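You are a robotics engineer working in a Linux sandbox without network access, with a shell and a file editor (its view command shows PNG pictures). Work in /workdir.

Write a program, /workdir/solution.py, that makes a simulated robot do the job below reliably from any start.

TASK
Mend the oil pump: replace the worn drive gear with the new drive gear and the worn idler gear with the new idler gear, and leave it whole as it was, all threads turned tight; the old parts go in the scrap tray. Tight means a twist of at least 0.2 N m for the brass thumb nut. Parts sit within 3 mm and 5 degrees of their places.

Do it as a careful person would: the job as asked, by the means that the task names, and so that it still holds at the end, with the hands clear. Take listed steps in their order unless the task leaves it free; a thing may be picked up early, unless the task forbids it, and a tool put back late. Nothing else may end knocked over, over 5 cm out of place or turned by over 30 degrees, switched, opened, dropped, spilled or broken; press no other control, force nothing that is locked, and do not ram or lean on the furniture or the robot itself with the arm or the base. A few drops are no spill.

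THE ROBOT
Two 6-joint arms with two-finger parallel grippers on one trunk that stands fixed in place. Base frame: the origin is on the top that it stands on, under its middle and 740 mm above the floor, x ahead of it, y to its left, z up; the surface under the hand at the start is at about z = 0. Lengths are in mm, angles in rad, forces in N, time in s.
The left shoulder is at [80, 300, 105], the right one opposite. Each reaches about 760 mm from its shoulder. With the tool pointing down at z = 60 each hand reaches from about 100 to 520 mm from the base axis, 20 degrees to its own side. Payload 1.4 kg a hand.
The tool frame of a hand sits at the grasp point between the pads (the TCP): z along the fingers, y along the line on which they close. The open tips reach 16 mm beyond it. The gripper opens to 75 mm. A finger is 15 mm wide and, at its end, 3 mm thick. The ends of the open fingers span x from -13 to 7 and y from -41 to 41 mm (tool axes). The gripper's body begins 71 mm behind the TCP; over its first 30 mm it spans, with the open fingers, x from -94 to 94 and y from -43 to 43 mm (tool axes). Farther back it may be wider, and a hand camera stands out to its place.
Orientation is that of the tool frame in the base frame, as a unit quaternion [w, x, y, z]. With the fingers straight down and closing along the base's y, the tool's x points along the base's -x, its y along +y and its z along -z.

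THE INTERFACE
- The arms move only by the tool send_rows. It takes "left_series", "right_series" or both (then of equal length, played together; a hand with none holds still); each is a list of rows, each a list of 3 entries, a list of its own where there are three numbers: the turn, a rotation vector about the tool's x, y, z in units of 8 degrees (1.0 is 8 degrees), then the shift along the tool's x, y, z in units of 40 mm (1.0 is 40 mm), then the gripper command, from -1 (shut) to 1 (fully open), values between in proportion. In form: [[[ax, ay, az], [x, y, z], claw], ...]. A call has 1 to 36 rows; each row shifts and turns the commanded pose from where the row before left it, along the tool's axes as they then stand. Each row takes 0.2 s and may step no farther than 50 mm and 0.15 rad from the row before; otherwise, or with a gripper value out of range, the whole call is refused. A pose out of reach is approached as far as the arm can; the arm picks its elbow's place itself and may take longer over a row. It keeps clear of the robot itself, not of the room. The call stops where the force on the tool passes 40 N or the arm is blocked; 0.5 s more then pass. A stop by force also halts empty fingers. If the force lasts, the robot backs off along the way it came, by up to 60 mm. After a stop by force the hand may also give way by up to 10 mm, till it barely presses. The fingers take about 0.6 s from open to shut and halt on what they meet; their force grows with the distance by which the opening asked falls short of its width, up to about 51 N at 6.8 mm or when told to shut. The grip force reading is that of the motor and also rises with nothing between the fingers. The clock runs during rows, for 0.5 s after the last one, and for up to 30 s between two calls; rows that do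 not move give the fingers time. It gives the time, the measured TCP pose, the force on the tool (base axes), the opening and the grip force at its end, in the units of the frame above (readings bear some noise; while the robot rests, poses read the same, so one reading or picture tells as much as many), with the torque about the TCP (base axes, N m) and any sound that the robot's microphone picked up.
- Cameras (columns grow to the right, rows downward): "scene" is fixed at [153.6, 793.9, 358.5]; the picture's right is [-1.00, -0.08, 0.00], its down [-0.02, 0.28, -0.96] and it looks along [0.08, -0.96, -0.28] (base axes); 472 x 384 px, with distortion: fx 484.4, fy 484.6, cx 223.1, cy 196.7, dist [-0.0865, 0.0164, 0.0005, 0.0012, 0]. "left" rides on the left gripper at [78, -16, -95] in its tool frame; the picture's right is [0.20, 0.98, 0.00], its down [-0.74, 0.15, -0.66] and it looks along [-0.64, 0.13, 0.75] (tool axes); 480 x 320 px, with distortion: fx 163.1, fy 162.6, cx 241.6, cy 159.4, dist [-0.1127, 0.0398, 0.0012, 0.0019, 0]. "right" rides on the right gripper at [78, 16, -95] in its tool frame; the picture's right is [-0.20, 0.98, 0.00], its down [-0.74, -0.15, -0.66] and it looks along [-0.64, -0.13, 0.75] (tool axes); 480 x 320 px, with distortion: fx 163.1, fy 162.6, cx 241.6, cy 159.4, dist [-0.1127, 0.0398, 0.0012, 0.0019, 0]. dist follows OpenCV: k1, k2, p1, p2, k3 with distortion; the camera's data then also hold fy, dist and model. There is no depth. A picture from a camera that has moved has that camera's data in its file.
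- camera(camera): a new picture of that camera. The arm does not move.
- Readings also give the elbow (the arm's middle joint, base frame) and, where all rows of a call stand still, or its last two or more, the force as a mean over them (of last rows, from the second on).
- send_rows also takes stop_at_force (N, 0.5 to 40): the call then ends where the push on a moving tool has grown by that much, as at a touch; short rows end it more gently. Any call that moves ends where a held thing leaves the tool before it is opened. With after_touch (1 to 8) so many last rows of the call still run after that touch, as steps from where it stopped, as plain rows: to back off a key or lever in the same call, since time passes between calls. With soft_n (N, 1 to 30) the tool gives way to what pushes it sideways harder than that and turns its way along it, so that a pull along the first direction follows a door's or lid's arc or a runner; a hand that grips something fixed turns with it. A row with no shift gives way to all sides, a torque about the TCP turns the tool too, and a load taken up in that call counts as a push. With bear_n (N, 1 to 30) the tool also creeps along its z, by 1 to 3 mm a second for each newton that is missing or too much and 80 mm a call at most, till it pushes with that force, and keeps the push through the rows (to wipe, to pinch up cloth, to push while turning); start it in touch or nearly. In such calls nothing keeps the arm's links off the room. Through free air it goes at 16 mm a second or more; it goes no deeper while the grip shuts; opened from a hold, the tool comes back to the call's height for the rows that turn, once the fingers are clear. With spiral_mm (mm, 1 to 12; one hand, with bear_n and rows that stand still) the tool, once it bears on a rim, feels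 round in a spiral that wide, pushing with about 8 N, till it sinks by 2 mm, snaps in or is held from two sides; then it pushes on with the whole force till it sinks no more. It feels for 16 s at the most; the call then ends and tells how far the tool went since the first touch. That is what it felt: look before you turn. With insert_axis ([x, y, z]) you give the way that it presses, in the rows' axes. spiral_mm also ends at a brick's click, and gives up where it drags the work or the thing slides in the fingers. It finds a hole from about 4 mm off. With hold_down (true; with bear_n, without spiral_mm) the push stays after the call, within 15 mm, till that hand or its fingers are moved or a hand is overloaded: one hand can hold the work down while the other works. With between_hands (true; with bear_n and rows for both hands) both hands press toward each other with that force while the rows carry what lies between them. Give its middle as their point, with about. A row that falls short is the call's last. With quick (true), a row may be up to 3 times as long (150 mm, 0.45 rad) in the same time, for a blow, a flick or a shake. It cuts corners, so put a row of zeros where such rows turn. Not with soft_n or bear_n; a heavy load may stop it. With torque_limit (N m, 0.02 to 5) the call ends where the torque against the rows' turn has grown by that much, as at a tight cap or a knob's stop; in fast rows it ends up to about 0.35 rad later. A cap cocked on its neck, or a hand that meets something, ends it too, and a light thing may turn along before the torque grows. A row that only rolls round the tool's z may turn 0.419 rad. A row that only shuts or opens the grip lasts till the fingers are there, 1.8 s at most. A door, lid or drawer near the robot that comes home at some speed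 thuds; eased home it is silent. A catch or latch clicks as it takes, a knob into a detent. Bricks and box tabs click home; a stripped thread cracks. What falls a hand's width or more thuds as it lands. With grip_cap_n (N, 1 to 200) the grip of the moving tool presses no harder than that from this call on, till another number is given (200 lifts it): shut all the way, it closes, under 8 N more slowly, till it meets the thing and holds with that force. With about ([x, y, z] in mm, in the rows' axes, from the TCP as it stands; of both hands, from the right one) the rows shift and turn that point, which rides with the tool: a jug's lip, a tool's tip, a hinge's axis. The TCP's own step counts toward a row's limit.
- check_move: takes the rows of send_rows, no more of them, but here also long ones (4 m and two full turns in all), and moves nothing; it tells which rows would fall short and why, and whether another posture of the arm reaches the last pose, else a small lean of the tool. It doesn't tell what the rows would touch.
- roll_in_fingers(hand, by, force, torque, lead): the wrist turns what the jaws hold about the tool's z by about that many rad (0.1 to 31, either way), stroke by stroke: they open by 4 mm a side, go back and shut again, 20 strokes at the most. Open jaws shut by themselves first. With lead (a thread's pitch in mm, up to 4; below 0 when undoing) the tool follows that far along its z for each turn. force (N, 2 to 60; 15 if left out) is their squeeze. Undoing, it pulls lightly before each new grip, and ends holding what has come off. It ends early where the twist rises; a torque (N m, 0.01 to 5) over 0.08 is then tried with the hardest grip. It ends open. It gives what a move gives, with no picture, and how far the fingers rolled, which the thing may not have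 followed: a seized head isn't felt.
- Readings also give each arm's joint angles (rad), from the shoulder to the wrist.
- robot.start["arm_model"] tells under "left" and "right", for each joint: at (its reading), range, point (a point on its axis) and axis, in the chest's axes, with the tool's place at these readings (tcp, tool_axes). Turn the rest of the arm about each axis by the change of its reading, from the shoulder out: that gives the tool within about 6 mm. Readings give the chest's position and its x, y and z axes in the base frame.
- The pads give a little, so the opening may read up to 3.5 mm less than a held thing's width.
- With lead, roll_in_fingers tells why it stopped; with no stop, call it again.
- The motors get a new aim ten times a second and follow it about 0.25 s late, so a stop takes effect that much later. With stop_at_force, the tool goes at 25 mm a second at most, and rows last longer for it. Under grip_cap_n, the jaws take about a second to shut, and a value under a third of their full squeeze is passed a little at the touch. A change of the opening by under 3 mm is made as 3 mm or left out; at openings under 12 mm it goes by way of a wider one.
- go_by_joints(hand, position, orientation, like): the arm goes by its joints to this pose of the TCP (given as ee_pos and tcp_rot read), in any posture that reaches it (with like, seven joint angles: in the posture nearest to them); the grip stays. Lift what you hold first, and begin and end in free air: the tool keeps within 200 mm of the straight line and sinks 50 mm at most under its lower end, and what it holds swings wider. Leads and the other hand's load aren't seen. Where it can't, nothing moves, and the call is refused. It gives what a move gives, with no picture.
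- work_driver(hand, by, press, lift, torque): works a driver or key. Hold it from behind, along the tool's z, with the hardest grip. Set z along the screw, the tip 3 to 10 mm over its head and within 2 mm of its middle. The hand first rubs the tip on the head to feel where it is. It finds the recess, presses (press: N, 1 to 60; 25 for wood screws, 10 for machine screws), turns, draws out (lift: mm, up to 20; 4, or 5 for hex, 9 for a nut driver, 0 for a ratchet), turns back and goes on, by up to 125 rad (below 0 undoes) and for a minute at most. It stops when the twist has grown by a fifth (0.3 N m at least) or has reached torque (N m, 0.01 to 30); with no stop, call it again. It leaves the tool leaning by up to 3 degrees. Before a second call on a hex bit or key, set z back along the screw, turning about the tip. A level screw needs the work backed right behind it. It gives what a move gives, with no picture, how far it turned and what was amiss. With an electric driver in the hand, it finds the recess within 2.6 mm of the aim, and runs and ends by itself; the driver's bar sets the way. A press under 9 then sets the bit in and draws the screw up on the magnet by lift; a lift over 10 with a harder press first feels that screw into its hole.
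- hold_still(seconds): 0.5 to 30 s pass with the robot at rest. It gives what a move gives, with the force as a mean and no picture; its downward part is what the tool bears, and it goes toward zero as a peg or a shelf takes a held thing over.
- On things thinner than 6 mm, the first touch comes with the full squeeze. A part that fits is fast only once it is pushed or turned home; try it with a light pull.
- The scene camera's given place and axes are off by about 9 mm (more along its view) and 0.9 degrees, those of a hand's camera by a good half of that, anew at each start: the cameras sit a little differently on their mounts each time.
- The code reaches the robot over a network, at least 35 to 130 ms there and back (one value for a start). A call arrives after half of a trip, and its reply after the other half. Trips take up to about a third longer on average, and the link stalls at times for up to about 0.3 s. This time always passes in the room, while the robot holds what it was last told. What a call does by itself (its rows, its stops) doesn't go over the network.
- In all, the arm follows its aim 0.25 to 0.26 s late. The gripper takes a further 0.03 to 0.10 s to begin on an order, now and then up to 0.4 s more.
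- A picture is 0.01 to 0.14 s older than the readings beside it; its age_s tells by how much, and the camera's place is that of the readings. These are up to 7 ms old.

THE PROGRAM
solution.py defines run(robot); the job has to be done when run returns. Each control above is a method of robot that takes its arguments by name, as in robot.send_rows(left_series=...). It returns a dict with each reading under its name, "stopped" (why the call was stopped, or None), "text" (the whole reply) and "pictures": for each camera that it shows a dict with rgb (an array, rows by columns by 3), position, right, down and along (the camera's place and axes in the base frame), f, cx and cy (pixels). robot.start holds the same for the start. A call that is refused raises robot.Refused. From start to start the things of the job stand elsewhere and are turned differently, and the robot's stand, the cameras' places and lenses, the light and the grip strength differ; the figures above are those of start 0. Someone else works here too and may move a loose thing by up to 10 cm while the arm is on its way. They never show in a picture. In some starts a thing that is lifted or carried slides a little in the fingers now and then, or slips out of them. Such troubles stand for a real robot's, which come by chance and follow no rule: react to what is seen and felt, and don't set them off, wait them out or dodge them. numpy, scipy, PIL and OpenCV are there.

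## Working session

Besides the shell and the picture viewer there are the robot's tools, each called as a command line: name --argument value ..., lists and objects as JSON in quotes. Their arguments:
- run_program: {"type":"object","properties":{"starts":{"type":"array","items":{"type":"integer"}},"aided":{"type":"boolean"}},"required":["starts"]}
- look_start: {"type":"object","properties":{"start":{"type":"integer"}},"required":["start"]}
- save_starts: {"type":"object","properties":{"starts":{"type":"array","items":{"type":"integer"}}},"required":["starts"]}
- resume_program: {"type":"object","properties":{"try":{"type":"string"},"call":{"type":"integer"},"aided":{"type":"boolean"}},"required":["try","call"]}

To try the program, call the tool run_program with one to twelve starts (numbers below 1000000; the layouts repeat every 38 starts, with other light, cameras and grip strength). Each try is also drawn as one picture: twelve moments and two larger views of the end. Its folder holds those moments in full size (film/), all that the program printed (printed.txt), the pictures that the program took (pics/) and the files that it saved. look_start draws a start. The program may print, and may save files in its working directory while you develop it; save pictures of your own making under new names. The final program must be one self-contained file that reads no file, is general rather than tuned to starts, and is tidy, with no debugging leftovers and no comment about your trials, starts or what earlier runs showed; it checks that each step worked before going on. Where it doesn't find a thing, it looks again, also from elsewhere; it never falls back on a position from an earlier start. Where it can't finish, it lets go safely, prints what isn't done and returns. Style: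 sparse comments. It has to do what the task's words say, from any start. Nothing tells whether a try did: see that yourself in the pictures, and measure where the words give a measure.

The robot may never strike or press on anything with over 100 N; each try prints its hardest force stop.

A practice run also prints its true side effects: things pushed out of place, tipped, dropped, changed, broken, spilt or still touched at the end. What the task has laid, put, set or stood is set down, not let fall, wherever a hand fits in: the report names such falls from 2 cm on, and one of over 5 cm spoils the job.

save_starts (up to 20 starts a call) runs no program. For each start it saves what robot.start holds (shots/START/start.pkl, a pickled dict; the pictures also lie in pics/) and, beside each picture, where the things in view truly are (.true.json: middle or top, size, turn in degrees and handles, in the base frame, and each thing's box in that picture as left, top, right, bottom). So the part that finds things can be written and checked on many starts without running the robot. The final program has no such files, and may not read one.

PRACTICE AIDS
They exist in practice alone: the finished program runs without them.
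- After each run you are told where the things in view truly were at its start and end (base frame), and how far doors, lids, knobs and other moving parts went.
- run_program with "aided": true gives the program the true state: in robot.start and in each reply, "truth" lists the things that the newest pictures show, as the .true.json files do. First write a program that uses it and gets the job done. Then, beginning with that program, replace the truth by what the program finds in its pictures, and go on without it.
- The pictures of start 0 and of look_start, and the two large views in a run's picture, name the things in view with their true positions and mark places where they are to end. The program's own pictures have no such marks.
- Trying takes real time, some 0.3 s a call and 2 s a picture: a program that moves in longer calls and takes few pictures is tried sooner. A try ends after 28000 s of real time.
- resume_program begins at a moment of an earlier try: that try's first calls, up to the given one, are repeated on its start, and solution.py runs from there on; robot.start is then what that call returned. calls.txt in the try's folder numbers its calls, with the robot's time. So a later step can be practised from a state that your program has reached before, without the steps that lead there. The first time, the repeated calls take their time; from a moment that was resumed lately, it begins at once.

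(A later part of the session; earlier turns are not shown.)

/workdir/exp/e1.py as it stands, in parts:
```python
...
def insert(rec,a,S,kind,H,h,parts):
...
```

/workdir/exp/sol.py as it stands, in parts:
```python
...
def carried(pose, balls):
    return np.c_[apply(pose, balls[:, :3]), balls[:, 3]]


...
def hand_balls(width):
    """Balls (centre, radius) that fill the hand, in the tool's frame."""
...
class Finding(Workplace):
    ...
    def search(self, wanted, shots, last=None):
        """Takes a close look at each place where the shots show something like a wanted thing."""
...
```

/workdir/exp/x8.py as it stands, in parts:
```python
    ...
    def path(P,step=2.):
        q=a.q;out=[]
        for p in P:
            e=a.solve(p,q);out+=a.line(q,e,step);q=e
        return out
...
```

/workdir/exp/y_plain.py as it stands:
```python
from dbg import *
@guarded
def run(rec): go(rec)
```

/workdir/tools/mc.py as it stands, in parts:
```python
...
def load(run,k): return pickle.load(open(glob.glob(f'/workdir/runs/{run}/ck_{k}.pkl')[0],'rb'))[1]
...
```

```bash
cd /workdir && cat src/e_parts.py src/f_search.py
```

```text
# ---------------------------------------------------------------- the pump's parts

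STUDS = (62.0, -62.0)
BORES = {"drive": 16.0, "idler": -16.0}
LENGTHS = {"drive": 68.0, "idler": 49.0}
GEAR_SEAT, DECK, NUT_SEAT, STUD_TOP = 35.0, 69.0, 87.2, 97.0
STUB, GEAR_FACE, TOOTH, PITCH = 10.0, 33.7, np.pi / 5, 1.25
BODY = hull(*(disc(27, 0, y) for y in BORES.values()), *(disc(12, 0, y) for y in STUDS))
BOLTS = [(x, y) for x in (-38.55, 38.55) for y in (-83.35, 83.35)]


def pocket_rim(y):
    edges = rim(disc(19.15, 0, y), DECK, DARK_IN, 1.5)
    return edges[edges.points[:, 1] / y > 0.03]


def teeth():
    flank = np.array([[12.05, 2.5], [15.5, 2.0], [18.8, 0.75]])
    tooth = np.vstack([flank * [1, -1], flank[::-1]])
    return Shape([(np.vstack([tooth @ spin(k * TOOTH)[:2, :2].T for k in range(10)]), STUB, GEAR_FACE, ANY)], spacing=1.2)


def shaft(length):
    return Shape([(disc(5.5), 0, STUB, ANY), (disc(5.5), GEAR_FACE, length - 0.7, ANY)], spacing=1.2)


PLATE = Shape([(box(-49.5, 49.5, -94.05, 94.05), 1.3, 7.9, YELLOW_IN)] + [(disc(5.5, *at), 8, 13, None) for at in BOLTS],
              [rim(box(-47.6, -37.05, -35.3, 35.3), 8.1, YELLOW_OUT)]
              + [rim(disc(7.47, *at), 9.15, YELLOW_OUT, 1.5) for at in BOLTS], spacing=2.5)
HOUSING = Shape([(BODY, 8, DECK, None), (box(-50, 0, -10, 10), 20, 44, None), (box(0, 80, -6, 6), 15, 44, None),
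                 (disc(24, 75), 10, 16, None)] + [(disc(4, 0, y), DECK, STUD_TOP, None) for y in STUDS],
                [rim(BODY, DECK)] + [pocket_rim(y) for y in BORES.values()],
                [(disc(19.2, 0, y), GEAR_SEAT + STUB) for y in BORES.values()])
PUMP = [(PLATE, np.eye(4)), (HOUSING, np.eye(4))]
COVER = [(Shape([(BODY, 0, 10.2, ANY)] + [(disc(12.4, 0, y), 10.2, 18.2, ANY) for y in BORES.values()]
                + [(disc(10.5, 0, y), 10.2, 18.2, ANY) for y in STUDS],
                [rim(disc(7.1, 0, BORES["idler"]), 18.5, YELLOW_IN, 1), rim(disc(6.1, 0, BORES["drive"]), 18.2, ANY, 1)]
                + [rim(disc(4.45, 0, y), 18.2, ANY, 1) for y in STUDS], spacing=2.0), np.eye(4))]
NUT = [(Shape([(disc(13.55), 6.45, 16, BRASS)], [rim(disc(4), z, DARK_IN, 1) for z in (-0.1, 16)], spacing=1.2),
        np.eye(4)), (Shape([(disc(8), 0, 6.45, ANY)], spacing=1.2), np.eye(4))]
GEARS = {kind: [(teeth(), np.eye(4)), (shaft(length), np.eye(4))] for kind, length in LENGTHS.items()}


def placed(parts, pose):
    return [(shape, pose @ inner) for shape, inner in parts]


CLOSED = PUMP + placed(COVER, frame([0, 0, DECK]))
CLOSED += [part for y in STUDS for part in placed(NUT, frame([0, y, NUT_SEAT]))]
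TRAY = [(Shape([(box(-75, 75, -65, 65), 0, 30, RED_IN)], holes=[(box(-70, 70, -60, 60), 4)], spacing=3.0), np.eye(4))]
LEAFLET = [(Shape([(np.array([[22, 0], [205, 0], [150, 270], [137, 270], [22, 43.0]]), -220, 220, None)]),
            frame(axes=rot([np.pi / 2, 0, 0])))]
POLE = [(Shape([(disc(54, -2), 0, 45, None), (disc(42, -2), 45, 80, None), (disc(30, -15), 80, 130, None),
                (disc(25, -40), 130, 250, None)]), np.eye(4))]
MAST = beads([-20, 0, 100], [-150, 0, 520], 42, 42)
PINCH = np.array([-1.0, 0.0, 7.0])

# height: over the foot, where the pads' point PINCH is put
Hold = namedtuple("Hold", "height width opening")
BY_RIM, BY_SIDES = Hold(12.5, 27.0, 43.0), Hold(11.5, 54.0, OPEN)
BY_SHAFT, BY_TEETH = Hold(45.7, 11.0, 27.0), Hold(22.0, 37.0, 53.0)

# roll: about the axis of a thing that lies on its side; rise: by so much the grip is shallower
Grasp = namedtuple("Grasp", "arm turn lean hold roll rise", defaults=(0.0, 0.0))

# like: the least likeness at which it counts as seen; tilts: those at which it is looked for, first and then;
# stages: tilts at which it is set down on its way to upright; perches: where it can stand in the pump (y, z)
Kind = namedtuple("Kind", "parts holds weight like tilts stages perches")
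ANY_TILT = range(15, 166, 15)
IN_POCKETS = list(itertools.product(BORES.values(), (GEAR_SEAT, DECK - STUB)))
ON_STUD = list(itertools.product(STUDS, (NUT_SEAT, 92, STUD_TOP)))
ON_STUDS = [(0, z) for z in (DECK, 78, 88, STUD_TOP)]
KINDS = {"nut": Kind(NUT, [BY_RIM], 0.6, 0.48, ((0, 180), ANY_TILT), (0, 22, 95, 105, 180), ON_STUD),
         "cover": Kind(COVER, [BY_SIDES], 2.0, 0.3, ((0,), (20, 40, 180)), (0,), ON_STUDS),
         "drive": Kind(GEARS["drive"], [BY_SHAFT, BY_TEETH], 1.7, 0.19, ((0,), (*ANY_TILT, 180)), (0, 88, 120), IN_POCKETS),
         "idler": Kind(GEARS["idler"], [BY_SHAFT, BY_TEETH], 1.6, 0.19, ((0,), (*ANY_TILT, 180)), (0, 88, 120), IN_POCKETS),
         "tray": Kind(TRAY, [], 0.0, 0.45, (), (), [])}


class Thing:
    """A loose thing. Its pose is that of its foot and rides on an anchor (pump, tray or arm), if it has one."""

    def __init__(self, name, kind, hue, seat=None):
        self.name, self.kind, self.hue, self.seat = name, kind, hue, seat
        vars(self).update(KINDS[kind]._asdict())
        self.cloud = np.vstack([shape.cloud for shape, _ in self.parts])
        self.dots = np.c_[self.cloud, np.zeros(len(self.cloud))]
        self.middle = np.array([0, 0, 22.0 if kind in GEARS else 10.0])
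        self.phases = [upright([0, 0, 0], k * TOOTH / 3) for k in ((0, 1, -1) if kind in GEARS else [0])]
        self.anchor, self.local, self.lost = None, np.eye(4), True
        self.hold = None
        self.misses, self.failed, self.signs = [], [], np.zeros((2, 2))

    @property
    def pose(self):
        return self.local if self.anchor is None else self.anchor.pose @ self.local

    @property
    def place(self):
        return apply(self.pose, self.middle)

    @property
    def shapes(self):
        return placed(self.parts, self.pose)

    @property
    def tilted(self):
        return self.pose[2, 2] < 0.95

    def set(self, pose, anchor=None):
        self.anchor, self.lost = anchor, False
        self.local = pose if anchor is None else inv(anchor.pose) @ pose

    def lose(self):
        self.set(self.pose)
        self.lost = True

    def overturned(self, pose):
        """The pose with the first part (teeth or rim) in the same place and the shaft the other way round."""
        body = self.parts[0][0]
        return pose @ frame((body.low[2] + body.high[2]) * UP, rot([np.pi, 0, 0]))

    def floor(self, pose):
        return apply(pose, self.cloud)[:, 2].min()

    def resting(self, place, axes):
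        """The pose with these axes in which the middle is over a place and the lowest point level with it."""
        return frame([*(place[:2] - axes[:2] @ self.middle), place[2] - self.floor(frame(axes=axes))], axes)

    def lies(self, pose):
        return abs(pose[2, 2]) < 0.95 and self.kind != "cover"

    def turns(self, pose):
        return (0.0, np.pi) if self.lies(pose) or self.kind == "cover" else np.arange(16) * np.pi / 8

    def tool(self, grasp, pose=None, back=0.0):
        """The tool's pose for a grasp, or drawn back from it. For a lying thing, turn and lean count toward its foot."""
        pose, (_, turn, lean, hold, roll, rise) = self.pose if pose is None else pose, grasp
        if self.kind == "cover":
            tool = pose @ pointing(hold.height * UP, turn + np.pi / 2, lean)
        elif self.lies(pose):
            tool = pointing(apply(pose, hold.height * UP), turn + np.arctan2(*-pose[1::-1, 2]), lean * np.cos(turn))
        else:
            tool = pointing(apply(pose, hold.height * UP), turn, lean)
        tool = nudged(tool, np.r_[0, 0, 0, roll * pose[:3, 2]]) @ frame(-PINCH)
        rise += max(self.floor(pose) + 2.5 - apply(tool, Finger.TIP)[:, 2].min(), 0)
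        return shifted(tool, (rise + back) * unit(UP - tool[2, 1] * tool[:3, 1]))


# ---------------------------------------------------------------- finding things on the bench

CELL = 4.0
BENCH = grid(np.arange(-80, 620, CELL), np.arange(-600, 601, CELL), [0])[:, :, 0]


def from_above(shots, z, measure, screens=()):
    """A measure of each shot over the bench's cells at a height; NaN where the shot doesn't show the cell."""
    layers, points = [], BENCH + np.multiply.outer(z, UP)
    for shot in shots:
        pixels = shot.project(points)
        shown = shot.shows(pixels, 5) & (shot.read(pixels, shot.free) > 0.9) & (norm(BENCH - shot.eye, axis=2) < 560)
        for screen in screens:
            shown[shown] = ~hidden(points[shown], shot.eye, *screen)
        layers.append(np.where(shown, shot.read(pixels, measure(shot).astype(np.float32)), np.nan))
    return np.array(layers)


def apart(place):
    return norm((BENCH - place)[..., :2], axis=2)


def peaks(score, count, distance):
    """The highest cells, some distance apart."""
    score, found = score.copy(), []
    for _ in range(count):
        cell = np.unravel_index(score.argmax(), score.shape)
        found.append(cell)
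        score[apart(BENCH[cell]) < distance] = score.min()
    return found


def matches(share, pattern, yaws):
    """Poses at which a pattern (a function of x and y in its own frame) fits a map of the bench, best first."""
    steps, scores = np.arange(-280, 281, CELL), []
    for yaw in yaws:
        kernel = pattern(*np.moveaxis(grid(steps, steps) @ spin(yaw)[:2, :2], 2, 0))
        scores.append(cv2.filter2D(share, -1, kernel / (kernel > 0).sum(), borderType=cv2.BORDER_CONSTANT))
    best, turn = np.max(scores, 0), np.argmax(scores, 0)
    return [upright(BENCH[cell], yaws[turn[cell]]) for cell in peaks(best, 3, 60) if best[cell] > 0.08]


def slabs(shots, z, colour, length, width):
    """Likely poses of a coloured rectangle."""

    def pattern(x, y):
        outside = np.maximum(np.abs(x) - length / 2, np.abs(y) - width / 2)
        return (outside < 0) - 0.7 * (np.abs(outside - 16) < 12)

    layers = from_above(shots, z, colour)
    return matches(np.nansum(layers, 0) / (np.isfinite(layers).sum(0) + 1), pattern, rad(np.arange(-90, 90, 6)))


def tint(shot, channel, least):
    """Where a shot is that much more yellow (1) or red (2) than its middling colour."""
    values = shot.maps[..., channel]
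    return ((values - np.median(values) - least) / 0.15 + 0.5).clip(0, 1)


def yellow(shot):
    return tint(shot, 1, 0.5) * (1 - tint(shot, 2, 0.75))


def red(shot):
    return tint(shot, 2, 0.8)


def rusty(shot):
    return tint(shot, 2, 0.17) * (1 - tint(shot, 1, 0.75)) * (1 - red(shot))


def grey(shot):
    return 1 - colour(shot)


def texture(shot):
    light = shot.maps[..., 0]
    detail = np.abs(cv2.GaussianBlur(light, (0, 0), 0.8) - cv2.GaussianBlur(light, (0, 0), 2.0))
    detail = cv2.GaussianBlur(detail, (0, 0), 3.0)
    return ((detail - np.percentile(detail, 20)) / 0.04).clip(0, 1)


def colour(shot):
    tints = cv2.GaussianBlur(shot.maps[..., 1:], (0, 0), 1.0)
    return (norm(tints - np.median(tints, (0, 1)), axis=2) / 0.4 - 0.3).clip(0, 1)


def in_all(*sources):
    """The least that any shot shows of a measure at each cell, so that what only hides the cell drops out."""
    return np.fmin.reduce(from_above(*sources))


def footprint(shapes, margin=0.0):
    """The bench's cells under shapes."""
    mask = np.zeros(BENCH.shape[:2], np.uint8)
    for shape, pose in shapes:
        for side, *ends in shape.solids:
            cells = (apply(pose, np.vstack([side.points + z * UP for z in ends])) - BENCH[0, 0])[:, 1::-1] / CELL
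            cv2.fillConvexPoly(mask, hull(cells).round().astype(np.int32), 1)
    return room_round(mask > 0) <= margin


def room_round(taken):
    return CELL * cv2.distanceTransform((~taken).astype(np.uint8), cv2.DIST_L2, 5).clip(0, 1000)


def blobs(share, radius):
    steps = np.arange(-30, 31) * CELL
    kernel = norm(grid(steps, steps), axis=2) <= radius
    return cv2.filter2D(np.nan_to_num(share), -1, kernel / kernel.sum())


def find_leaflet(shots):
    """The pose of the middle of the leaflet's front foot, x pointing behind it."""

    def pattern(x, y):
        outside = np.maximum(-x, np.abs(y) - 212)
        return ((outside < 0) - 2.0 * (outside > 0) * (outside < 36)) * (x < 90)

    share = np.nan_to_num(3 * in_all(shots, 0, texture)).clip(0, 1) * (BENCH[..., 0] > 130)
    return matches(share, pattern, rad(np.arange(-45, 46, 3)))[:1]


def survey_pump(arms, shots):
    """Finds the pump in the shots and learns the arms' errors from it."""

    def attempt(pose):
        survey = Survey(arms, pose)
        survey.publish()
        size = [len(view_of(shot.refresh(), CLOSED)[1](pose)) / norm(shot.eye - pose[:3, 3]) for shot in shots]
        return survey, sum(max(survey.sight(shots[i], CLOSED) - 0.45, 0) for i in np.argsort(size)[::-1])

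    for pose in slabs(shots, 8, yellow, 99, 188):
        tries = [attempt(pose @ upright([0, 0, 0], turn)) for turn in (0, np.pi)]
        survey, score = max(tries, key=lambda pair: pair[1])
        if score > 0.4:
            survey.publish()
            for shot in shots:
                shot.refresh()
            return survey
    return None


def fit_resting(pose, view, doubt):
    """Fits a thing that rests on something level, its place known to about doubt."""
    tipped, turn = abs(pose[2, 2]) < 0.997, min(1.5 * doubt, 5)
    spread = spread_of([doubt, doubt, min(doubt, 3)], [0.5 + 1.5 * tipped, 0.5 + 1.5 * tipped, turn])
    spread[3:, 3:] += tipped * np.outer(pose[:3, 2], pose[:3, 2]) * rad(turn) ** 2
    if doubt > 3:
        pose = slide(pose, view, 2.5 * doubt)
    return fit_edges(pose, [view], spread, (3, 2.5, 2, 1.5, 1.5))


def attitudes(thing, tilts):
    """Axes that a thing may have at these tilts, some degrees apart."""
    spins = {"nut": [0.0], "cover": rad(np.arange(0, 360, 12))}.get(thing.kind, np.arange(3) * TOOTH / 3)
    for tilt in rad(tilts):
        count = max(round((16 if thing.kind == "cover" else 26) * np.sin(tilt)), 1)
        for yaw, own in itertools.product(np.arange(count) * 2 * np.pi / count, spins):
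            yield spin(yaw) @ rot([0, tilt, 0]) @ spin(own)


def heat(picture, edges, span):
    """The likeness of edges for each shift by up to span pixels, spread a little to allow for the camera's error."""
    if len(edges) < 10:
        return np.zeros((1, 1), np.float32)
    pixels, normals = edges.in_picture(picture)
    corner = pixels.round().min(0)
    columns, rows = (pixels.round() - corner).astype(int).T
    pattern = np.zeros((rows.max() + 1, columns.max() + 1, 2), np.float32)
    pattern[rows, columns] = doubled(normals) / max(len(edges), 40)
    patch = cv2.warpAffine(picture.grain, np.c_[np.eye(2), span - corner], np.add(pattern.shape[1::-1], 2 * span))
    result = cv2.matchTemplate(patch, pattern, cv2.TM_CCORR)
    for loss in (0.0, 0.01, 0.01, 0.02, 0.02, 0.02, 0.02, 0.02):
        result = np.maximum(result, cv2.dilate(result, None) - loss)
    return result


def fit_in_all(pose, views):
    """Fits one attitude to several views, each of which may show the place a little differently. A pose for each."""
    poses = [slide(pose, view, 8) for view in views]
    for turn, reaches in ((6, (3, 2.5)), (4, (2.5, 2)), (2, (2, 1.5)), (0.1, (1.5,))):
        spread = spread_of(2.5, turn)
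        fits = [fit_edges(pose, [view], spread, reaches) for pose, view in zip(poses, views)]
        weights = [inv(inv(fit.information + inv(spread))[3:, 3:]) for fit in fits]
        mean = np.linalg.solve(sum(weights), sum(w @ gap(poses[0], fit.pose)[3:] for w, fit in zip(weights, fits)))
        poses = [frame(fit.pose[:3, 3], rot(mean) @ poses[0][:3, :3]) for fit in fits]
    return poses


def joint_likeness(poses, views):
    split = norm(np.ptp([pose[:2, 3] for pose in poses], axis=0))
    return np.mean(list(map(likeness, poses, views))) - 0.01 * max(split - 14, 0)


def recognise(thing, place, shots, others, tilts, rivals):
    """The poses, one for each shot, at which a thing resting near a place, clear of rivals, explains the shots best."""
    parts, depth = placed(thing.parts, frame(-thing.middle)), 28 if place[2] > 20 else 4
    offsets = grid(np.arange(-26, 27, 2), np.arange(-26, 27, 2), np.arange(-depth, depth + 1, 4)).reshape(-1, 3)
    shifts = [shot.project(place + 15 * UP + offsets) - shot.project(place + 15 * UP) for shot in shots]
    odds = -0.004 * norm(offsets[:, :2], axis=1) - sum(norm((place + offsets - at)[:, :2], axis=1) < 22 for at in rivals)
    tries = []
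    for axes in attitudes(thing, tilts):
        pose = thing.resting(place, axes) @ frame(thing.middle)
        score = odds + sum(shot.read(shift + 45, heat(shot, view_of(shot, parts)[1](pose).moved(pose), 45))
                           for shot, shift in zip(shots, shifts))
        tries.append((score.max(), shifted(pose, offsets[score.argmax()])))
    views = [view_of(shot, parts, others) for shot in shots]
    fits = [fit_in_all(guess, views) for _, guess in sorted(tries, key=lambda pair: -pair[0])[:8]]
    return [pose @ frame(-thing.middle) for pose in max(fits, key=lambda poses: joint_likeness(poses, views))]


SHAFT_SIGN = {"drive": 0.5, "idler": 0.2}  # as much as the shaft of a lying gear shows in three shots


def shaft_signs(thing, pose, shot, others):
    """How much a shot speaks for each kind alike (rows), as it is or overturned (columns)."""
    signs = np.zeros((2, 2))
    for j, at in enumerate((pose, thing.overturned(pose))):
        if thing.kind == "nut":
            view = view_of(shot, NUT, others)
            at = fit_edges(at, [view], spread_of(2.5, 2), (3, 2, 1.5, 1.5)).pose
            signs[:, j] = likeness(at, view) * (1 - 0.1 * at[2, 2])  # brass on brass shows poorly
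        for i, parts in enumerate(GEARS.values() if thing.kind in GEARS else ()):
            edges = view_of(shot, parts[1:], others + placed(parts[:1], pose))[1](at).moved(at)
            if len(edges):
                signs[i, j] = (agreement(shot, *edges.in_picture(shot)) - 0.25).sum() / 100
    return signs


def speak_against(signs, margin):
    return signs[:, 1].max() > signs[:, 0].max() + margin


def judge(thing, poses, shots, others):
    """How sure it is that the shots show a thing at these poses: (likeness to spare, thing, pose, shaft signs)."""
    signs = sum(shaft_signs(thing, pose, shot, others) for pose, shot in zip(poses, shots))
    if speak_against(signs, 0.1):
        poses, signs = list(map(thing.overturned, poses)), signs[:, ::-1]
    own = signs[int(thing.kind == "idler"), 0]
    doubt = min(signs.max() - own, 0.1)
    if abs(poses[0][2, 2]) < 0.99:
        doubt += 0.05 if thing.kind == "nut" else 0.1
        doubt += 0.12 * np.clip(1 - own / SHAFT_SIGN[thing.kind], 0, 1) if thing.kind in GEARS else 0
    core = np.c_[disc(9)[::4], np.full(12, thing.middle[2])]
    hue = np.mean([shot.read(shot.project(apply(pose, core)), thing.hue(shot)) for pose, shot in zip(poses, shots)])
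    doubt += 0.5 * max(0.7 - hue, 0)
    like = joint_likeness(poses, [view_of(shot, thing.parts, others) for shot in shots])
    return like - thing.like - 0.02 - doubt, thing, poses[-1], signs
```

```bash
cd /workdir && cat exp/y.py && cat exp/dbg.py && python3 - <<'E'
import pickle,collections,re
import numpy as np
d=pickle.load(open('runs/043_start0/near.pkl','rb'))
print(len(d))
c=collections.Counter(re.sub(r'[-\d.]+','#',t)[:260] for _,_,_,t in d)
for k,v in c.most_common(): print(v,k)
E
```

```text
from dbg import *
@guarded
def run(rec):
    j=Job(rec);arm=j.arms[0];rng=np.random.default_rng(1);out=[]
    arm.move(pointing([260,300,130],0,0))
    while len(out)<260:
        r=rng.uniform(50,135);a=rng.uniform(-1.2,.8);op=OPEN
        pose=pointing(arm.chain.foot+spin(a)@[r,0,rng.uniform(15,75)],a+rng.uniform(-2,2))
        pose=nudged(pose,np.r_[0,0,0,spin(a)@[rng.normal(0,.35),rng.uniform(-.2,.9),0]])
        q=arm.solve(pose);miss=gap(arm.pose_at(q),pose)
        if norm(miss[:3])>1.5 or norm(miss[3:])>.015: continue
        balls=hand_balls(op);read=carried(pose,balls)[balls[:,3]<40];body=arm.links(q,3)+[0,0,0,14]
        room=(cdist(read[:,:3],body[:,:3])-read[:,3:]-body[:,3]).min()
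        if not -25<room<25: continue
        rows=[];at=arm.aim
        for goal in (shifted(pose,spin(a)@[90,0,40]),pose):
            s,t=gap(at,goal).reshape(2,3)@at[:3,:3];rows.append([(t/rad(8)).tolist(),(s/40).tolist(),1]);at=goal
        txt=rec.check_move(left_series=rows)['text']
        out.append((pose,q,room,txt))
    pickle.dump(out,open('near.pkl','wb'));print(out[0][3]);print(out[1][3])
"""Development only: logs the job's inner steps."""
import sol,harness,time,os,sys
from sol import *
from harness import *
def R(): return harness.REC
OUT=[]
def log(*a):
    r=R();t=r.last['time_s'] if r.last else 0
    s=f'[{r.n} {t:.0f}] '+' '.join(str(x) for x in a)
    open('log.txt','a').write(s+'\n')
def P(pose): return np.r_[pose[:3,3],np.degrees(pose[:2,2]),np.degrees(yaw_of(pose))].round(1)
def truth(thing):
    key={'nut':'nut','cover':'cover','tray':'tray'}.get(thing.kind,thing.name)
    L=[t for t in getattr(R(),'raw_truth',[]) if key in t['name'] and 'centre' in t]
    if not L: return ''
    t=min(L,key=lambda t:norm(np.array(t['centre'][:2])-thing.pose[:2,3]))
    return f"T{t['centre'][:2]} z{t['foot_top_z'][0]} y{t['yaw']} t{t['tilt']}"
def wrap_m(cls,name,after=None,before=None):
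    o=getattr(cls,name)
    def f(*a,**k):
        if before: before(*a,**k)
        t=time.time();r=o(*a,**k)
        if after: after(r,time.time()-t,*a,**k)
        return r
    setattr(cls,name,f)
STATE={}
def keep(r,t,arm):
    j=STATE.get('job');rec=R()
    import cv2
    rec.keep(STATE.get('step',''),r,q=r.q,side=arm.side,width=r.width,tool=r.tool,
             things=[(x.name,x.kind,x.pose,x.lost,type(x.anchor).__name__) for x in j.things],pump=j.survey.pose if j.survey else None)
    rec.shots[-1]['truth']=None
wrap_m(Arm,'look',keep)
LIKES=[]
ol=sol.likeness
def lk(p,v): r=ol(p,v);LIKES.append(r);return r
sol.likeness=lk
def L():
    s=' '.join(f'{x:.2f}' for x in LIKES[-4:]);LIKES.clear();return s
N=lambda:f'#{len(R().shots)-1}'
o_s=Survey.sight
def sg(s,shot,*a,**k):
    b=shot.refresh().tool.copy();r=o_s(s,shot,*a,**k)
    if STATE['job'].survey: log('  pump',N(),f'{r:.2f}',(gap(b,shot.tool)*DEG).round(1))
    return r
Survey.sight=sg
o_h=Finding.sight
def hs(j,arm,thing,doubt):
    b=thing.pose;LIKES.clear()
    try: return o_h(j,arm,thing,doubt)
    finally:
        if thing.anchor is not j.survey: log('  sight',N(),thing.name,L(),P(thing.pose),'d',(thing.pose-b)[:3,3].round(1),truth(thing))
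Finding.sight=hs
o_hh=Finding.sight_held
def hh(j,shot):
    arm=shot.arm;t=j.held_by(arm);b=t.local;LIKES.clear();o_hh(j,shot);log('  held',N(),L(),t.local[:3,3].round(1),'d',(gap(b,t.local)*DEG).round(1),'at',P(t.pose),'w',arm.width,truth(t))
Finding.sight_held=hh
o_r=sol.recognise
def rg(thing,place,shots,others,tilts,*a):
    t=time.time();r=o_r(thing,place,shots,others,tilts,*a);STATE['rec']=(place,len(tilts),f'{time.time()-t:.1f}s');return r
sol.recognise=rg
o_j=sol.judge
def jg(thing,poses,shots,others):
    LIKES.clear();r=o_j(thing,poses,shots,others)
    log('  judge',N(),thing.name,*STATE['rec'],f'spare {r[0]:.2f}',np.round(LIKES,2),apply(r[2],thing.middle).round(0),'tilt',round(np.degrees(tilt_of(r[2]))),r[3].ravel());return r
sol.judge=jg
wrap_m(Finding,'find',lambda r,t,j,*w:log(' FOUND',[(x.name,x.place.round(0),round(np.degrees(tilt_of(x.pose))),type(x.anchor).__name__,truth(x)) for x in w]))
wrap_m(Finding,'search_pump',lambda r,t,j,thing,*a:log(' search_pump',N(),thing.name,'lost' if thing.lost else P(thing.local),f'{max(LIKES or [0]):.2f}',truth(thing)),lambda *a:LIKES.clear())
wrap_m(Job,'sort_gears',lambda r,t,j:log(' sort',r,[g.signs.ravel() for g in j.new]))
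wrap_m(Handling,'choose',lambda r,t,j,thing,*a:log(' choose',thing.name,r and (r.arm.side,round(r.turn,2),r.lean,r.hold.width,r.roll,r.rise),f'{t:.1f}s'))
wrap_m(Handling,'put',before=lambda j,arm,pose,*a:log(' put',arm.side,pose is not None and (P(pose),round(np.degrees(tilt_of(pose))))))
wrap_m(Handling,'let_go',before=lambda j,arm,*a:log(' let go',P(j.held_by(arm).pose),arm.force))
wrap_m(Handling,'close_on',lambda r,t,j,thing,g:log(' closed',thing.name,g.arm.width,(apply(inv(g.arm.pose)@thing.pose,g.hold.height*UP)-PINCH).round(1)))
wrap_m(Job,'strokes',lambda r,t,j,arm,nut:log('  strokes',arm.side,np.round(r,1)))
wrap_m(Job,'comes_off',lambda r,t,j,arm:log('  pull',r,arm.pose[2,3].round(1),arm.force))
def pressed(r,t,arm,poses,*a,**k):
    j=STATE['job'];h=j.held_by(arm)
    if h and h.seat is not None and norm(j.over_seat(h)[:2,3])<20: log('   press',P(j.over_seat(h)),arm.force)
wrap_m(Arm,'press',pressed)
def sent(r,t,arm,*a,**k):
    if not r: log('   STOP',arm.side,P(arm.pose),arm.force,arm.reply[arm.side+'_torque'],extra(arm.reply)[-230:])
    elif 'heard' in arm.reply['text'] or 'sound' in arm.reply['text']: log('   SOUND',extra(arm.reply)[-200:])
wrap_m(Arm,'send',sent)
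wrap_m(Job,'tighten',lambda r,t,j,arm,nut,*a:log('  tighten',r,[e[3][arm.side+'_torque'][2] for e in R().log[-10:] if e[1]=='send_rows']))
wrap_m(Job,'regrip',before=lambda j,arm,nut,*a:log('   stroke end',arm.twist,arm.force,'grip',arm.reply[arm.side+'_grip_force'],arm.width,'z',nut.local[2,3].round(1),truth(nut)))
o_fe=sol.fit_edges
def fe(pose,views,*a,**k):
    r=o_fe(pose,views,*a,**k)
    if sys._getframe(1).f_code.co_name=='check_down': log('  inspect',f'{r.support:.2f}',r.count,(gap(pose,r.pose)*DEG).round(1))
    return r
sol.fit_edges=fe
def begin(j,title,step,thing):
    STATE['job']=j;STATE['step']=title;log('STEP',title)
    k=STATE['k']=STATE.get('k',-1)+1
    pickle.dump((R().n,j),open(f'ck_{k}.pkl','wb'))
wrap_m(Job,'attempt',before=begin)
def pr(*a): print(*a);log('PRINT',*a)
sol.print=pr
def go(rec,run=None,first=0,last=99):
    j=rec.restore(run,first) if run else Job(rec)
    STATE['job']=j;STATE['k']=first-1
    steps=j.steps()[first:last+1];j.steps=lambda:steps
    Job.__getstate__=lambda s:{k:v for k,v in s.__dict__.items() if k!='steps'}
    t=time.process_time();j.work();print('sim',rec.last['time_s'],'calls',rec.n,'pics',len(rec.shots),'cpu',round(time.process_time()-t))
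260
80 every row is in reach
47 left hand would fall short: row # (row #: the arm would meet the robot's body; short by # mm and # rad; no clear posture reaches the last pose from here; it does with the tool turned by [#, #, #] rad about the base axes)
46 left hand would fall short: row # (row #: joint # at its end (# is at the shoulder); short by # mm and # rad; another posture of the arm reaches the last pose)
27 left hand would fall short: row #, # (row #: joint # at its end (# is at the shoulder); short by # mm and # rad; another posture of the arm reaches the last pose)
25 left hand would fall short: row #, # (row #: joint # at its end (# is at the shoulder); short by # mm and # rad; no clear posture reaches the last pose from here)
18 left hand would fall short: row # (row #: the arm would meet the robot's body; short by # mm and # rad; no clear posture reaches the last pose from here)
13 left hand would fall short: row #, # (row #: joint # at its end (# is at the shoulder); short by # mm and # rad; no clear posture reaches the last pose from here; it does with the tool turned by [#, #, #] rad about the base axes)
3 left hand would fall short: row # (row #: joint # at its end (# is at the shoulder); short by # mm and # rad; no clear posture reaches the last pose from here; it does with the tool turned by [#, #, #] rad about the base axes)
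1 left hand would fall short: row # (row #: the arm would meet the robot's body; short by # mm and # rad; another posture of the arm reaches the last pose)
```

```bash
cd /workdir && cp exp/y_plain.py exp/y.py && python3 - <<'E'
import pickle,collections,re
import numpy as np
d=pickle.load(open('runs/043_start0/near.pkl','rb'))
rows=[]
for pose,q,room,t in d:
    if 'every row' in t: k='ok'
    elif 'meet the robot' in t: k='body'
    else:
        m=re.search(r'short: row ([\d, ]+)\(',t); rs=m[1].strip()
        k='row1only' if rs=='1' else 'lim'+rs+('-noclear' if 'no clear' in t else '-other')
    short=re.search(r'short by ([\d.]+) mm',t)
    rows.append((room,k,float(short[1]) if short else 0,np.hypot(pose[0,3]-80,pose[1,3]-300),q))
for lo in range(-25,25,5):
    c=collections.Counter(k for r,k,*_ in rows if lo<=r<lo+5)
    print(lo,dict(c))
for r,k,s,re_,q in rows:
    if k=='body' and r>-3: print(round(r,1),s,round(re_),q.round(2))
E
cat src/c_shapes.py | sed -n '120,188p'
```

```text
-25 {'row1only': 6, 'body': 25, 'ok': 10, 'lim1, 2-noclear': 14, 'lim1, 2-other': 1}
-20 {'body': 20, 'lim1, 2-noclear': 8, 'ok': 5, 'row1only': 1, 'lim1, 2-other': 1}
-15 {'ok': 7, 'body': 10, 'lim1, 2-noclear': 5, 'row1only': 6, 'lim1, 2-other': 2}
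-10 {'body': 4, 'row1only': 10, 'ok': 14, 'lim1, 2-noclear': 3, 'lim1, 2-other': 2}
-5 {'ok': 15, 'lim1, 2-other': 4, 'row1only': 8, 'body': 2, 'lim1, 2-noclear': 2}
0 {'lim1, 2-other': 3, 'ok': 6, 'row1only': 5, 'lim1, 2-noclear': 2, 'body': 2}
5 {'ok': 11, 'body': 1, 'lim1, 2-other': 4, 'row1only': 5, 'lim1, 2-noclear': 1}
10 {'ok': 8, 'lim1, 2-noclear': 1, 'row1only': 3, 'body': 1, 'lim1, 2-other': 5}
15 {'body': 1, 'lim1, 2-other': 4, 'ok': 2, 'row1only': 4, 'lim1, 2-noclear': 1}
20 {'lim1, 2-other': 1, 'row1only': 1, 'ok': 2, 'lim1, 2-noclear': 1}
16.2 30.0 106 [ 1.02  0.02  2.35  1.21  1.32 -0.99]
10.0 9.0 108 [ 1.42  0.14  2.29  1.31  1.84 -0.55]
10.7 26.0 109 [0.46 0.26 2.33 1.23 1.29 0.58]
-2.2 24.0 68 [1.59 0.14 2.4  1.36 2.04 1.08]
2.5 27.0 97 [0.36 0.16 2.38 1.25 1.43 0.94]
-2.0 33.0 108 [ 1.7   0.06  2.44  1.12  1.89 -0.53]
1.8 18.0 97 [ 1.1  -0.04  2.31  1.33  1.43 -1.01]
    """The finger on the +y side of the tool, its pad at y = 0."""

    Z = np.array([14.7, 6.7, -1.3, -7.3, -16.3, -31.3, -43.3, -62.0, -75.0])
    OUTER = np.array([2.68, 4.18, 5.64, 6.48, 9.12, 15.54, 20.5, 27.0, 27.0])
    INNER = np.array([0.0, 0.17, 0.26, 0.69, 1.27, 2.21, 3.07, 4.0, 4.0])
    BACK = np.array([-4.0, -12.3, -19.3, -24.8, -33.2, -46.9, -58.5, -100.0, -100.0])
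    FRONT = 6.2
    TIP = np.r_[np.c_[BACK, 0 * Z, Z][:4], [[FRONT, 0, Z[0]]]]
    low, high = np.array([-100.0, -0.5, -75.0]), np.array([8.0, 29.0, 16.0])

    @classmethod
    def holds(cls, points):
        x, y, z = np.moveaxis(points, -1, 0)
        outer, inner, back = (np.interp(-z, -cls.Z, side) for side in (cls.OUTER, cls.INNER, cls.BACK))
        return (x < cls.FRONT + 1.5) & (x > back - 1.5) & (y > inner - 0.5) & (y < outer + 1.5)

    @classmethod
    def poses(cls, width):
        return [frame([0, side * width / 2, 0], np.diag([1.0, side, 1.0])) for side in (1, -1)]

    @classmethod
    def outline(cls, width, eye):
        """The edges of both fingers against the bench, in the tool's frame."""
        z, parts = cls.Z[:7], []
        for side, pose in zip((1, -1), cls.poses(width)):
            lines = [Edges.line(np.c_[cls.FRONT + 0 * z, cls.OUTER[:7], z], [0, 1, 0], DARK_IN, 1.5),
                     Edges.line([[cls.FRONT, 0.5, z[0]], [cls.FRONT, 2.2, z[0]]], UP, DARK_IN, 0.8)]
            if width / 2 - side * eye[1] > 12:
                lines.append(Edges.line(np.c_[cls.BACK[:7], cls.INNER[:7], z], [0, -1, 0], DARK_IN, 1.5))
            parts.append(Edges.join(lines).moved(pose))
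        return Edges.join(parts)


@lru_cache
def hand_balls(width):
    """Balls (centre, radius) that fill the hand, in the tool's frame."""
    parts = [beads([x, -24, -91], [x, 24, -91], 22, 22) for x in (-75, -55, -35, -15)]
    parts += [beads([-44, 0, -110], [-44, 0, -170], 35, 35), beads([-84, 0, -166], [-44, 0, -240], 45, 45),
              beads([0, 0, -140], [60, 0, -135], 14, 14), beads([90, -22, -110], [90, 22, -110], 20, 20)]
    for z in (14, 11, 8, 4.5, 1, -3, -7, -12, -18, -25, -33, -43, -55, -66):
        outer, inner, back = (np.interp(-z, -Finger.Z, side) for side in (Finger.OUTER, Finger.INNER, Finger.BACK))
        r = (outer - inner) / 2
        row = beads([Finger.FRONT - r, inner + r, z], [max(back, -94) + r, inner + r, z], 1.5 * r, 1.5 * r)
        parts += [carried(at, np.c_[row[:, :3], np.full(len(row), r)]) for at in Finger.poses(width)]
    return np.vstack(parts)


def visible(picture, edges, others):
    """Which of these edges show, with others (shape, pose) and the picture's own hand about."""
    shown = picture.shows(picture.project(edges.points))
    for shape, pose in list(others) + picture.hand:
        index = np.flatnonzero(shown)
        shown[index] = ~hidden(edges.points[index], picture.eye, shape, pose)
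    return shown


def view_of(picture, parts, others=()):
    """A view for fit_edges of parts (shape, pose in the fitted frame) among others (shape, pose)."""

    def edges(pose):
        placed = [(shape, pose @ inner) for shape, inner in parts]
        local = Edges.join([shape.edges(apply(inv(at), picture.eye)).moved(inner)
                            for (shape, at), (_, inner) in zip(placed, parts)])
        local = local[visible(picture, local.moved(pose), placed + list(others))]
        pixels = picture.project(apply(pose, local.points)).round() @ [1, 1000]
        return local[np.sort(np.unique(pixels, return_index=True)[1])]

    return picture, edges
```

```bash
cd /workdir && python3 - <<'E'
import pickle,collections,re
import numpy as np
d=pickle.load(open('runs/043_start0/near.pkl','rb'))
out=[]
for pose,q,room,t in d:
    if 'every row' in t: k='ok'
    elif 'meet the robot' in t: k='body'
    else: continue
    if room>-3: out.append((q[2],k,room,np.hypot(pose[0,3]-80,pose[1,3]-300),q,pose[:3,3]))
for o in sorted(out,key=lambda o:o[0]): print(o[1],round(o[2]),round(o[3]),o[4].round(2),o[5].round())
E
```

```text
ok 4 116 [-0.83 -0.03  2.23  1.29  1.31 -0.68] [159. 385.  56.]
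ok 0 105 [ 0.71 -0.06  2.25  1.3   1.54 -0.56] [162. 235.  62.]
ok 12 112 [-0.05 -0.18  2.28  1.32  1.66 -0.82] [178. 354.  74.]
body 10 108 [ 1.42  0.14  2.29  1.31  1.84 -0.55] [140. 210.  53.]
body 2 97 [ 1.1  -0.04  2.31  1.33  1.43 -1.01] [119. 211.  47.]
ok 23 113 [ 1.23  0.11  2.32  1.2   1.67 -0.8 ] [143. 206.  27.]
ok 14 103 [ 0.79  0.07  2.32  1.25  1.65 -0.87] [172. 254.  36.]
ok 19 107 [-0.25 -0.06  2.33  1.28  2.02  1.14] [166. 364.  43.]
body 11 109 [0.46 0.26 2.33 1.23 1.29 0.58] [114. 196.  29.]
ok 8 94 [ 0.78 -0.07  2.34  1.26  1.52 -0.77] [152. 239.  46.]
ok 10 91 [-0.1   0.1   2.34  1.26  1.46 -1.27] [165. 334.  20.]
ok 14 104 [ 0.78  0.1   2.34  1.23  1.71 -0.94] [179. 265.  29.]
ok 9 113 [ 0.27 -0.33  2.35  1.24  1.73  1.02] [183. 254.  64.]
ok 2 104 [-0.14 -0.07  2.35  1.29  1.73 -0.81] [155. 372.  55.]
body 16 106 [ 1.02  0.02  2.35  1.21  1.32 -0.99] [115. 200.  25.]
ok 2 118 [-0.55 -0.44  2.35  1.38  1.84  1.86] [173. 373.  75.]
ok 9 110 [ 0.77 -0.29  2.35  1.23  1.72 -0.62] [180. 254.  69.]
ok 20 114 [-0.48  0.06  2.35  1.22  1.47  1.25] [194. 304.  25.]
ok 11 110 [-1.03  0.05  2.36  1.23  1.26  0.62] [178. 349.  47.]
ok 9 114 [-0.25 -0.33  2.36  1.22  1.42  0.71] [192. 279.  70.]
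ok 8 84 [-0.38  0.34  2.36  1.36  0.92 -1.53] [157. 269.  19.]
ok -2 102 [ 0.63 -0.2   2.37  1.35  1.49 -1.66] [171. 255.  48.]
ok 10 111 [-0.57 -0.14  2.37  1.22  1.62  1.24] [184. 339.  38.]
ok 0 106 [ 0.12 -0.07  2.37  1.21  1.33  0.53] [156. 227.  49.]
body 3 97 [0.36 0.16 2.38 1.25 1.43 0.94] [123. 213.  28.]
ok 7 112 [ 0.02 -0.12  2.39  1.26  1.47  1.29] [174. 240.  42.]
ok 4 107 [ 1.41 -0.41  2.39  1.28  1.95  0.96] [104. 196.  66.]
ok 13 114 [-0.08 -0.05  2.39  1.15  1.4   0.88] [181. 249.  33.]
ok -3 82 [-0.45 -0.18  2.4   1.24  1.58  0.7 ] [160. 318.  47.]
body -2 68 [1.59 0.14 2.4  1.36 2.04 1.08] [100. 235.  39.]
ok 10 108 [ 0.65 -0.07  2.41  1.15  1.74 -0.79] [185. 279.  33.]
ok 15 115 [ 1.05 -0.12  2.41  1.16  2.07  1.1 ] [159. 216.  29.]
ok 13 112 [-0.68 -0.14  2.41  1.12  1.7   1.05] [170. 367.  23.]
ok -1 91 [-0.45 -0.09  2.42  1.21  1.76  1.34] [163. 338.  20.]
ok -1 109 [-0.05 -0.56  2.42  1.18  1.57  0.82] [186. 274.  73.]
ok 0 104 [ 0.31 -0.07  2.43  1.06  1.69 -0.58] [184. 306.  19.]
ok 11 95 [-0.37 -0.09  2.44  1.12  1.89  0.94] [156. 357.  18.]
ok 8 106 [ 0.14 -0.29  2.44  1.13  1.25 -1.  ] [180. 266.  37.]
body -2 108 [ 1.7   0.06  2.44  1.12  1.89 -0.53] [120. 199.  26.]
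ok -2 104 [-0.26 -0.41  2.45  1.16  1.63 -0.7 ] [161. 365.  55.]
ok 2 113 [-0.07 -0.29  2.45  1.15  1.51 -1.24] [185. 340.  35.]
ok 2 115 [ 0.41 -0.34  2.46  1.12  1.84  1.29] [184. 249.  33.]
ok 15 122 [ 0.67 -0.15  2.47  1.02  1.45  0.74] [125. 186.  18.]
ok -2 100 [-0.34 -0.15  2.47  1.18  1.54  1.44] [179. 290.  21.]
ok -2 103 [-0.1  -0.26  2.48  1.12  1.43 -1.21] [179. 329.  24.]
ok 0 103 [ 0.55 -0.17  2.48  1.09  1.57  0.92] [135. 213.  19.]
ok 5 106 [-0.59  0.29  2.49  1.09  1.06  0.55] [176. 256.  20.]
```

```bash
cd /workdir && cat tools/dev.py | head -80; ls shots | head -50; ls runs/042_start70
```

```text
import sys;sys.path.insert(0,'/workdir/tools')
import vt,pickle,glob,json
from vt import sheet,load,zoom,qR,ortho,circ
for f in sorted(glob.glob('/workdir/src/*.py')): exec(compile(open(f).read(),f,'exec'))
np.set_printoptions(precision=2,suppress=True,linewidth=190)
DEG=np.array([1,1,1,57.296,57.296,57.296])
sys.path.insert(0,'/workdir/exp')
def data(run): return pickle.load(open(glob.glob(f'/workdir/runs/{run}*/data.pkl')[0] if 'start' not in run else glob.glob(f'/workdir/runs/{run}/data.pkl')[0],'rb'))
def pic_of(s):
    p=Picture(dict(s['raw'],rgb=s['rgb']),s['pose'].copy());p.hand=[(Finger if getattr(a,'__name__','')=='Finger' else a,b) for a,b in s['hand']];return p
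def crop(s,centre,r=60,k=3,pts=()):
    p=pic_of(s);c=p.project(centre)
    c=np.clip(c,[r,r],p.size-r)
    return zoom(dict(rgb=p.rgb),(c[0]-r,c[1]-r,c[0]+r,c[1]+r),k,[(p.project(P),col) for P,col in pts])
class _R:
    def __init__(s,st): s.start=st
def survey(run):
    import sol
    d=data(run);old,T=pickle.load(open(glob.glob(f'/workdir/runs/{run}/arms.pkl')[0],'rb'))
    arms={}
    for s,o in old.items():
        a=Arm.__new__(Arm);a.__dict__.update(o.__dict__);c=Chain.__new__(Chain);c.__dict__.update(o.chain.__dict__);a.chain=c;arms[s]=a
    shots=[]
    for s in d['shots']:
        a=arms[s['side']];a.q,a.width=s['q'],s['width']
        p=Shot(dict(s['raw'],rgb=s['rgb']),s['pose']).taken(a);o=arms['left' if s['side']=='right' else 'right']
        p.robot=np.vstack([a.links(a.q),o.links(o.solve(pointing([250 if o.side=='right' else 200,o.chain.foot[1],160],0,-.1)))]);shots.append(p)
    return arms,shots,{k[0]:v for k,v in T.items()}
RUNS=sorted(p.split('/')[-1] for p in glob.glob('/workdir/runs/02[89]_*'))
def ready(run):
    arms,shots,T=survey(run)
    for p in shots: p.free=p.uncovered(np.vstack([p.robot,carried(p.tool,hand_balls(p.width))]))
    S=survey_pump(list(arms.values()),shots)
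    return arms,shots,T,S
def top(a,lo,hi,marks=(),k=2):
    im=np.nan_to_num((a-lo)/(hi-lo)).clip(0,1)*255
    im=np.dstack([im]*3) if im.ndim==2 else im
    im=cv2.resize(im.astype(np.uint8),None,fx=k,fy=k,interpolation=cv2.INTER_NEAREST)
    for (x,y),col in marks: cv2.circle(im,(int(((y-BENCH[0,0,1])/CELL+.5)*k),int(((x-BENCH[0,0,0])/CELL+.5)*k)),7*k,col,1)
    return np.ascontiguousarray(im[::-1,::-1])
def overlay(s,parts,pose,others=(),r=36,k=5,both=True):
    p=pic_of(s);e=view_of(p,parts,others)[1](pose).moved(pose);px,n=e.in_picture(p);a=agreement(p,px,n)
    c=p.project(apply(pose,np.vstack([q.cloud for q,_ in parts]).mean(0)));c=np.clip(c,[r,r],p.size-r).astype(int);box=(c[0]-r,c[1]-r,c[0]+r,c[1]+r)
    d=dict(rgb=(255*(p.rgb/255.)**.7).astype(np.uint8))
    o=zoom(d,box,k,[(px[a>.3],(0,255,0)),(px[a<=.3],(255,0,0))])
    return np.hstack([zoom(d,box,k),o]) if both else o
def context(s,*skip):
    o=list(POLE)+(placed(PUMP,s['pump']) if s['pump'] is not None else [])
    for n,k,pose,lost,anc in s['things']:
        if not lost and n not in skip: o+=placed(KINDS[k].parts,pose)
    return o
0
1
10
11
12
13
14
15
16
17
18
19
2
20
21
22
23
24
25
26
27
28
29
3
30
31
32
33
34
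35
36
37
4
5
6
7
8
9
calls.txt
ck_0.pkl
ck_1.pkl
ck_2.pkl
ck_3.pkl
ck_4.pkl
ck_5.pkl
ck_6.pkl
ck_7.pkl
data.pkl
film
film.png
log.txt
pics
printed.txt
solution.py
```

View /workdir/runs/042_start70/film.png

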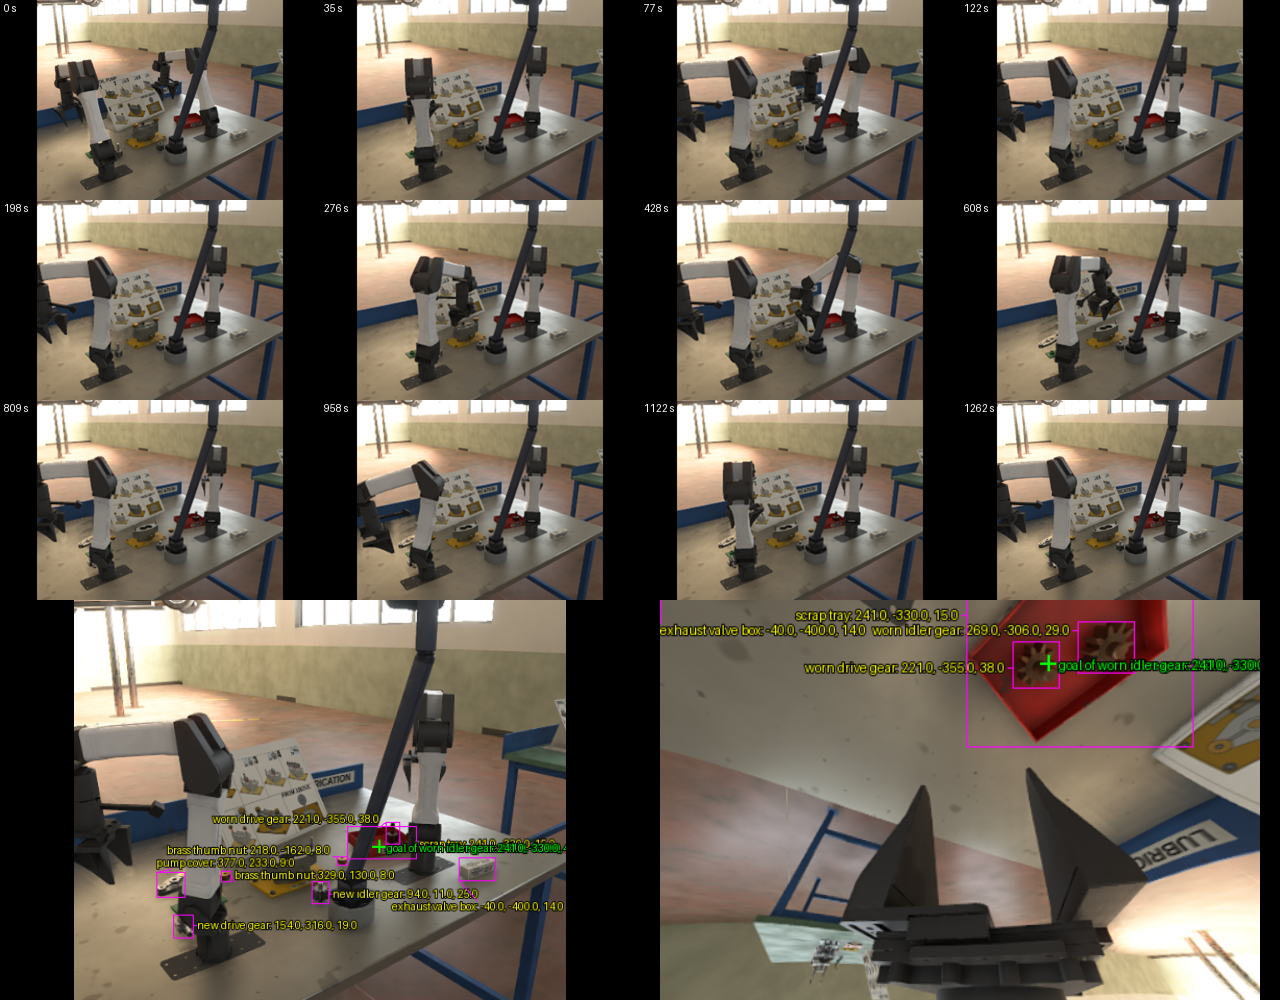

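```bash
cd /workdir && python3 - <<'E'
import sys;sys.path.insert(0,'/workdir/tools')
from dev import *
d=pickle.load(open('runs/043_start0/near.pkl','rb'))
out=[]
B=hand_balls(OPEN);B=B[B[:,3]<40]
for pose,q,room,t in d:
    if 'every row' in t: k='ok'
    elif 'meet the robot' in t: k='body'
    else: continue
    if room>-6:
        read=carried(pose,B)
        seg=np.linspace([60,210,0],[60,390,0],40)
        dist=(cdist(read[:,:3],seg)-read[:,3:]).min()
        out.append((dist,k,room,pose[:3,3],re.search(r'short by ([\d.]+) mm',t)[1] if k=='body' else '',(read[:,2]-read[:,3]).min()))
for o in sorted(out,key=lambda o:o[0])[:28]: print(round(o[0]),o[1],round(o[2]),o[3].round(),o[4],round(o[5]))
E
```

```text
17 body -2 [100. 235.  39.] 24.0 -2
22 body -2 [120. 199.  26.] 33.0 11
33 body 16 [115. 200.  25.] 30.0 -7
43 body 11 [114. 196.  29.] 26.0 3
47 body 3 [123. 213.  28.] 27.0 -2
49 ok 23 [143. 206.  27.]  1
53 ok 15 [125. 186.  18.]  1
55 ok 0 [135. 213.  19.]  -4
55 body 2 [119. 211.  47.] 18.0 16
56 body 10 [140. 210.  53.] 9.0 34
57 ok -4 [144. 199.  43.]  19
58 ok 11 [156. 357.  18.]  -13
61 body -6 [117. 194.  65.] 9.0 44
63 ok 8 [157. 269.  19.]  -23
65 ok 4 [104. 196.  66.]  39
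65 ok -1 [163. 338.  20.]  -11
65 ok 8 [152. 239.  46.]  19
67 ok -5 [167. 295.  19.]  -9
70 ok 13 [170. 367.  23.]  -3
71 ok 10 [165. 334.  20.]  -15
72 ok -3 [160. 318.  47.]  24
74 ok -5 [153. 289.  24.]  -10
75 ok 5 [176. 256.  20.]  -13
77 ok 11 [178. 349.  47.]  30
77 ok 14 [172. 254.  36.]  9
78 ok 0 [156. 227.  49.]  33
79 ok -3 [151. 371.  54.]  30
79 ok 2 [155. 372.  55.]  32
```

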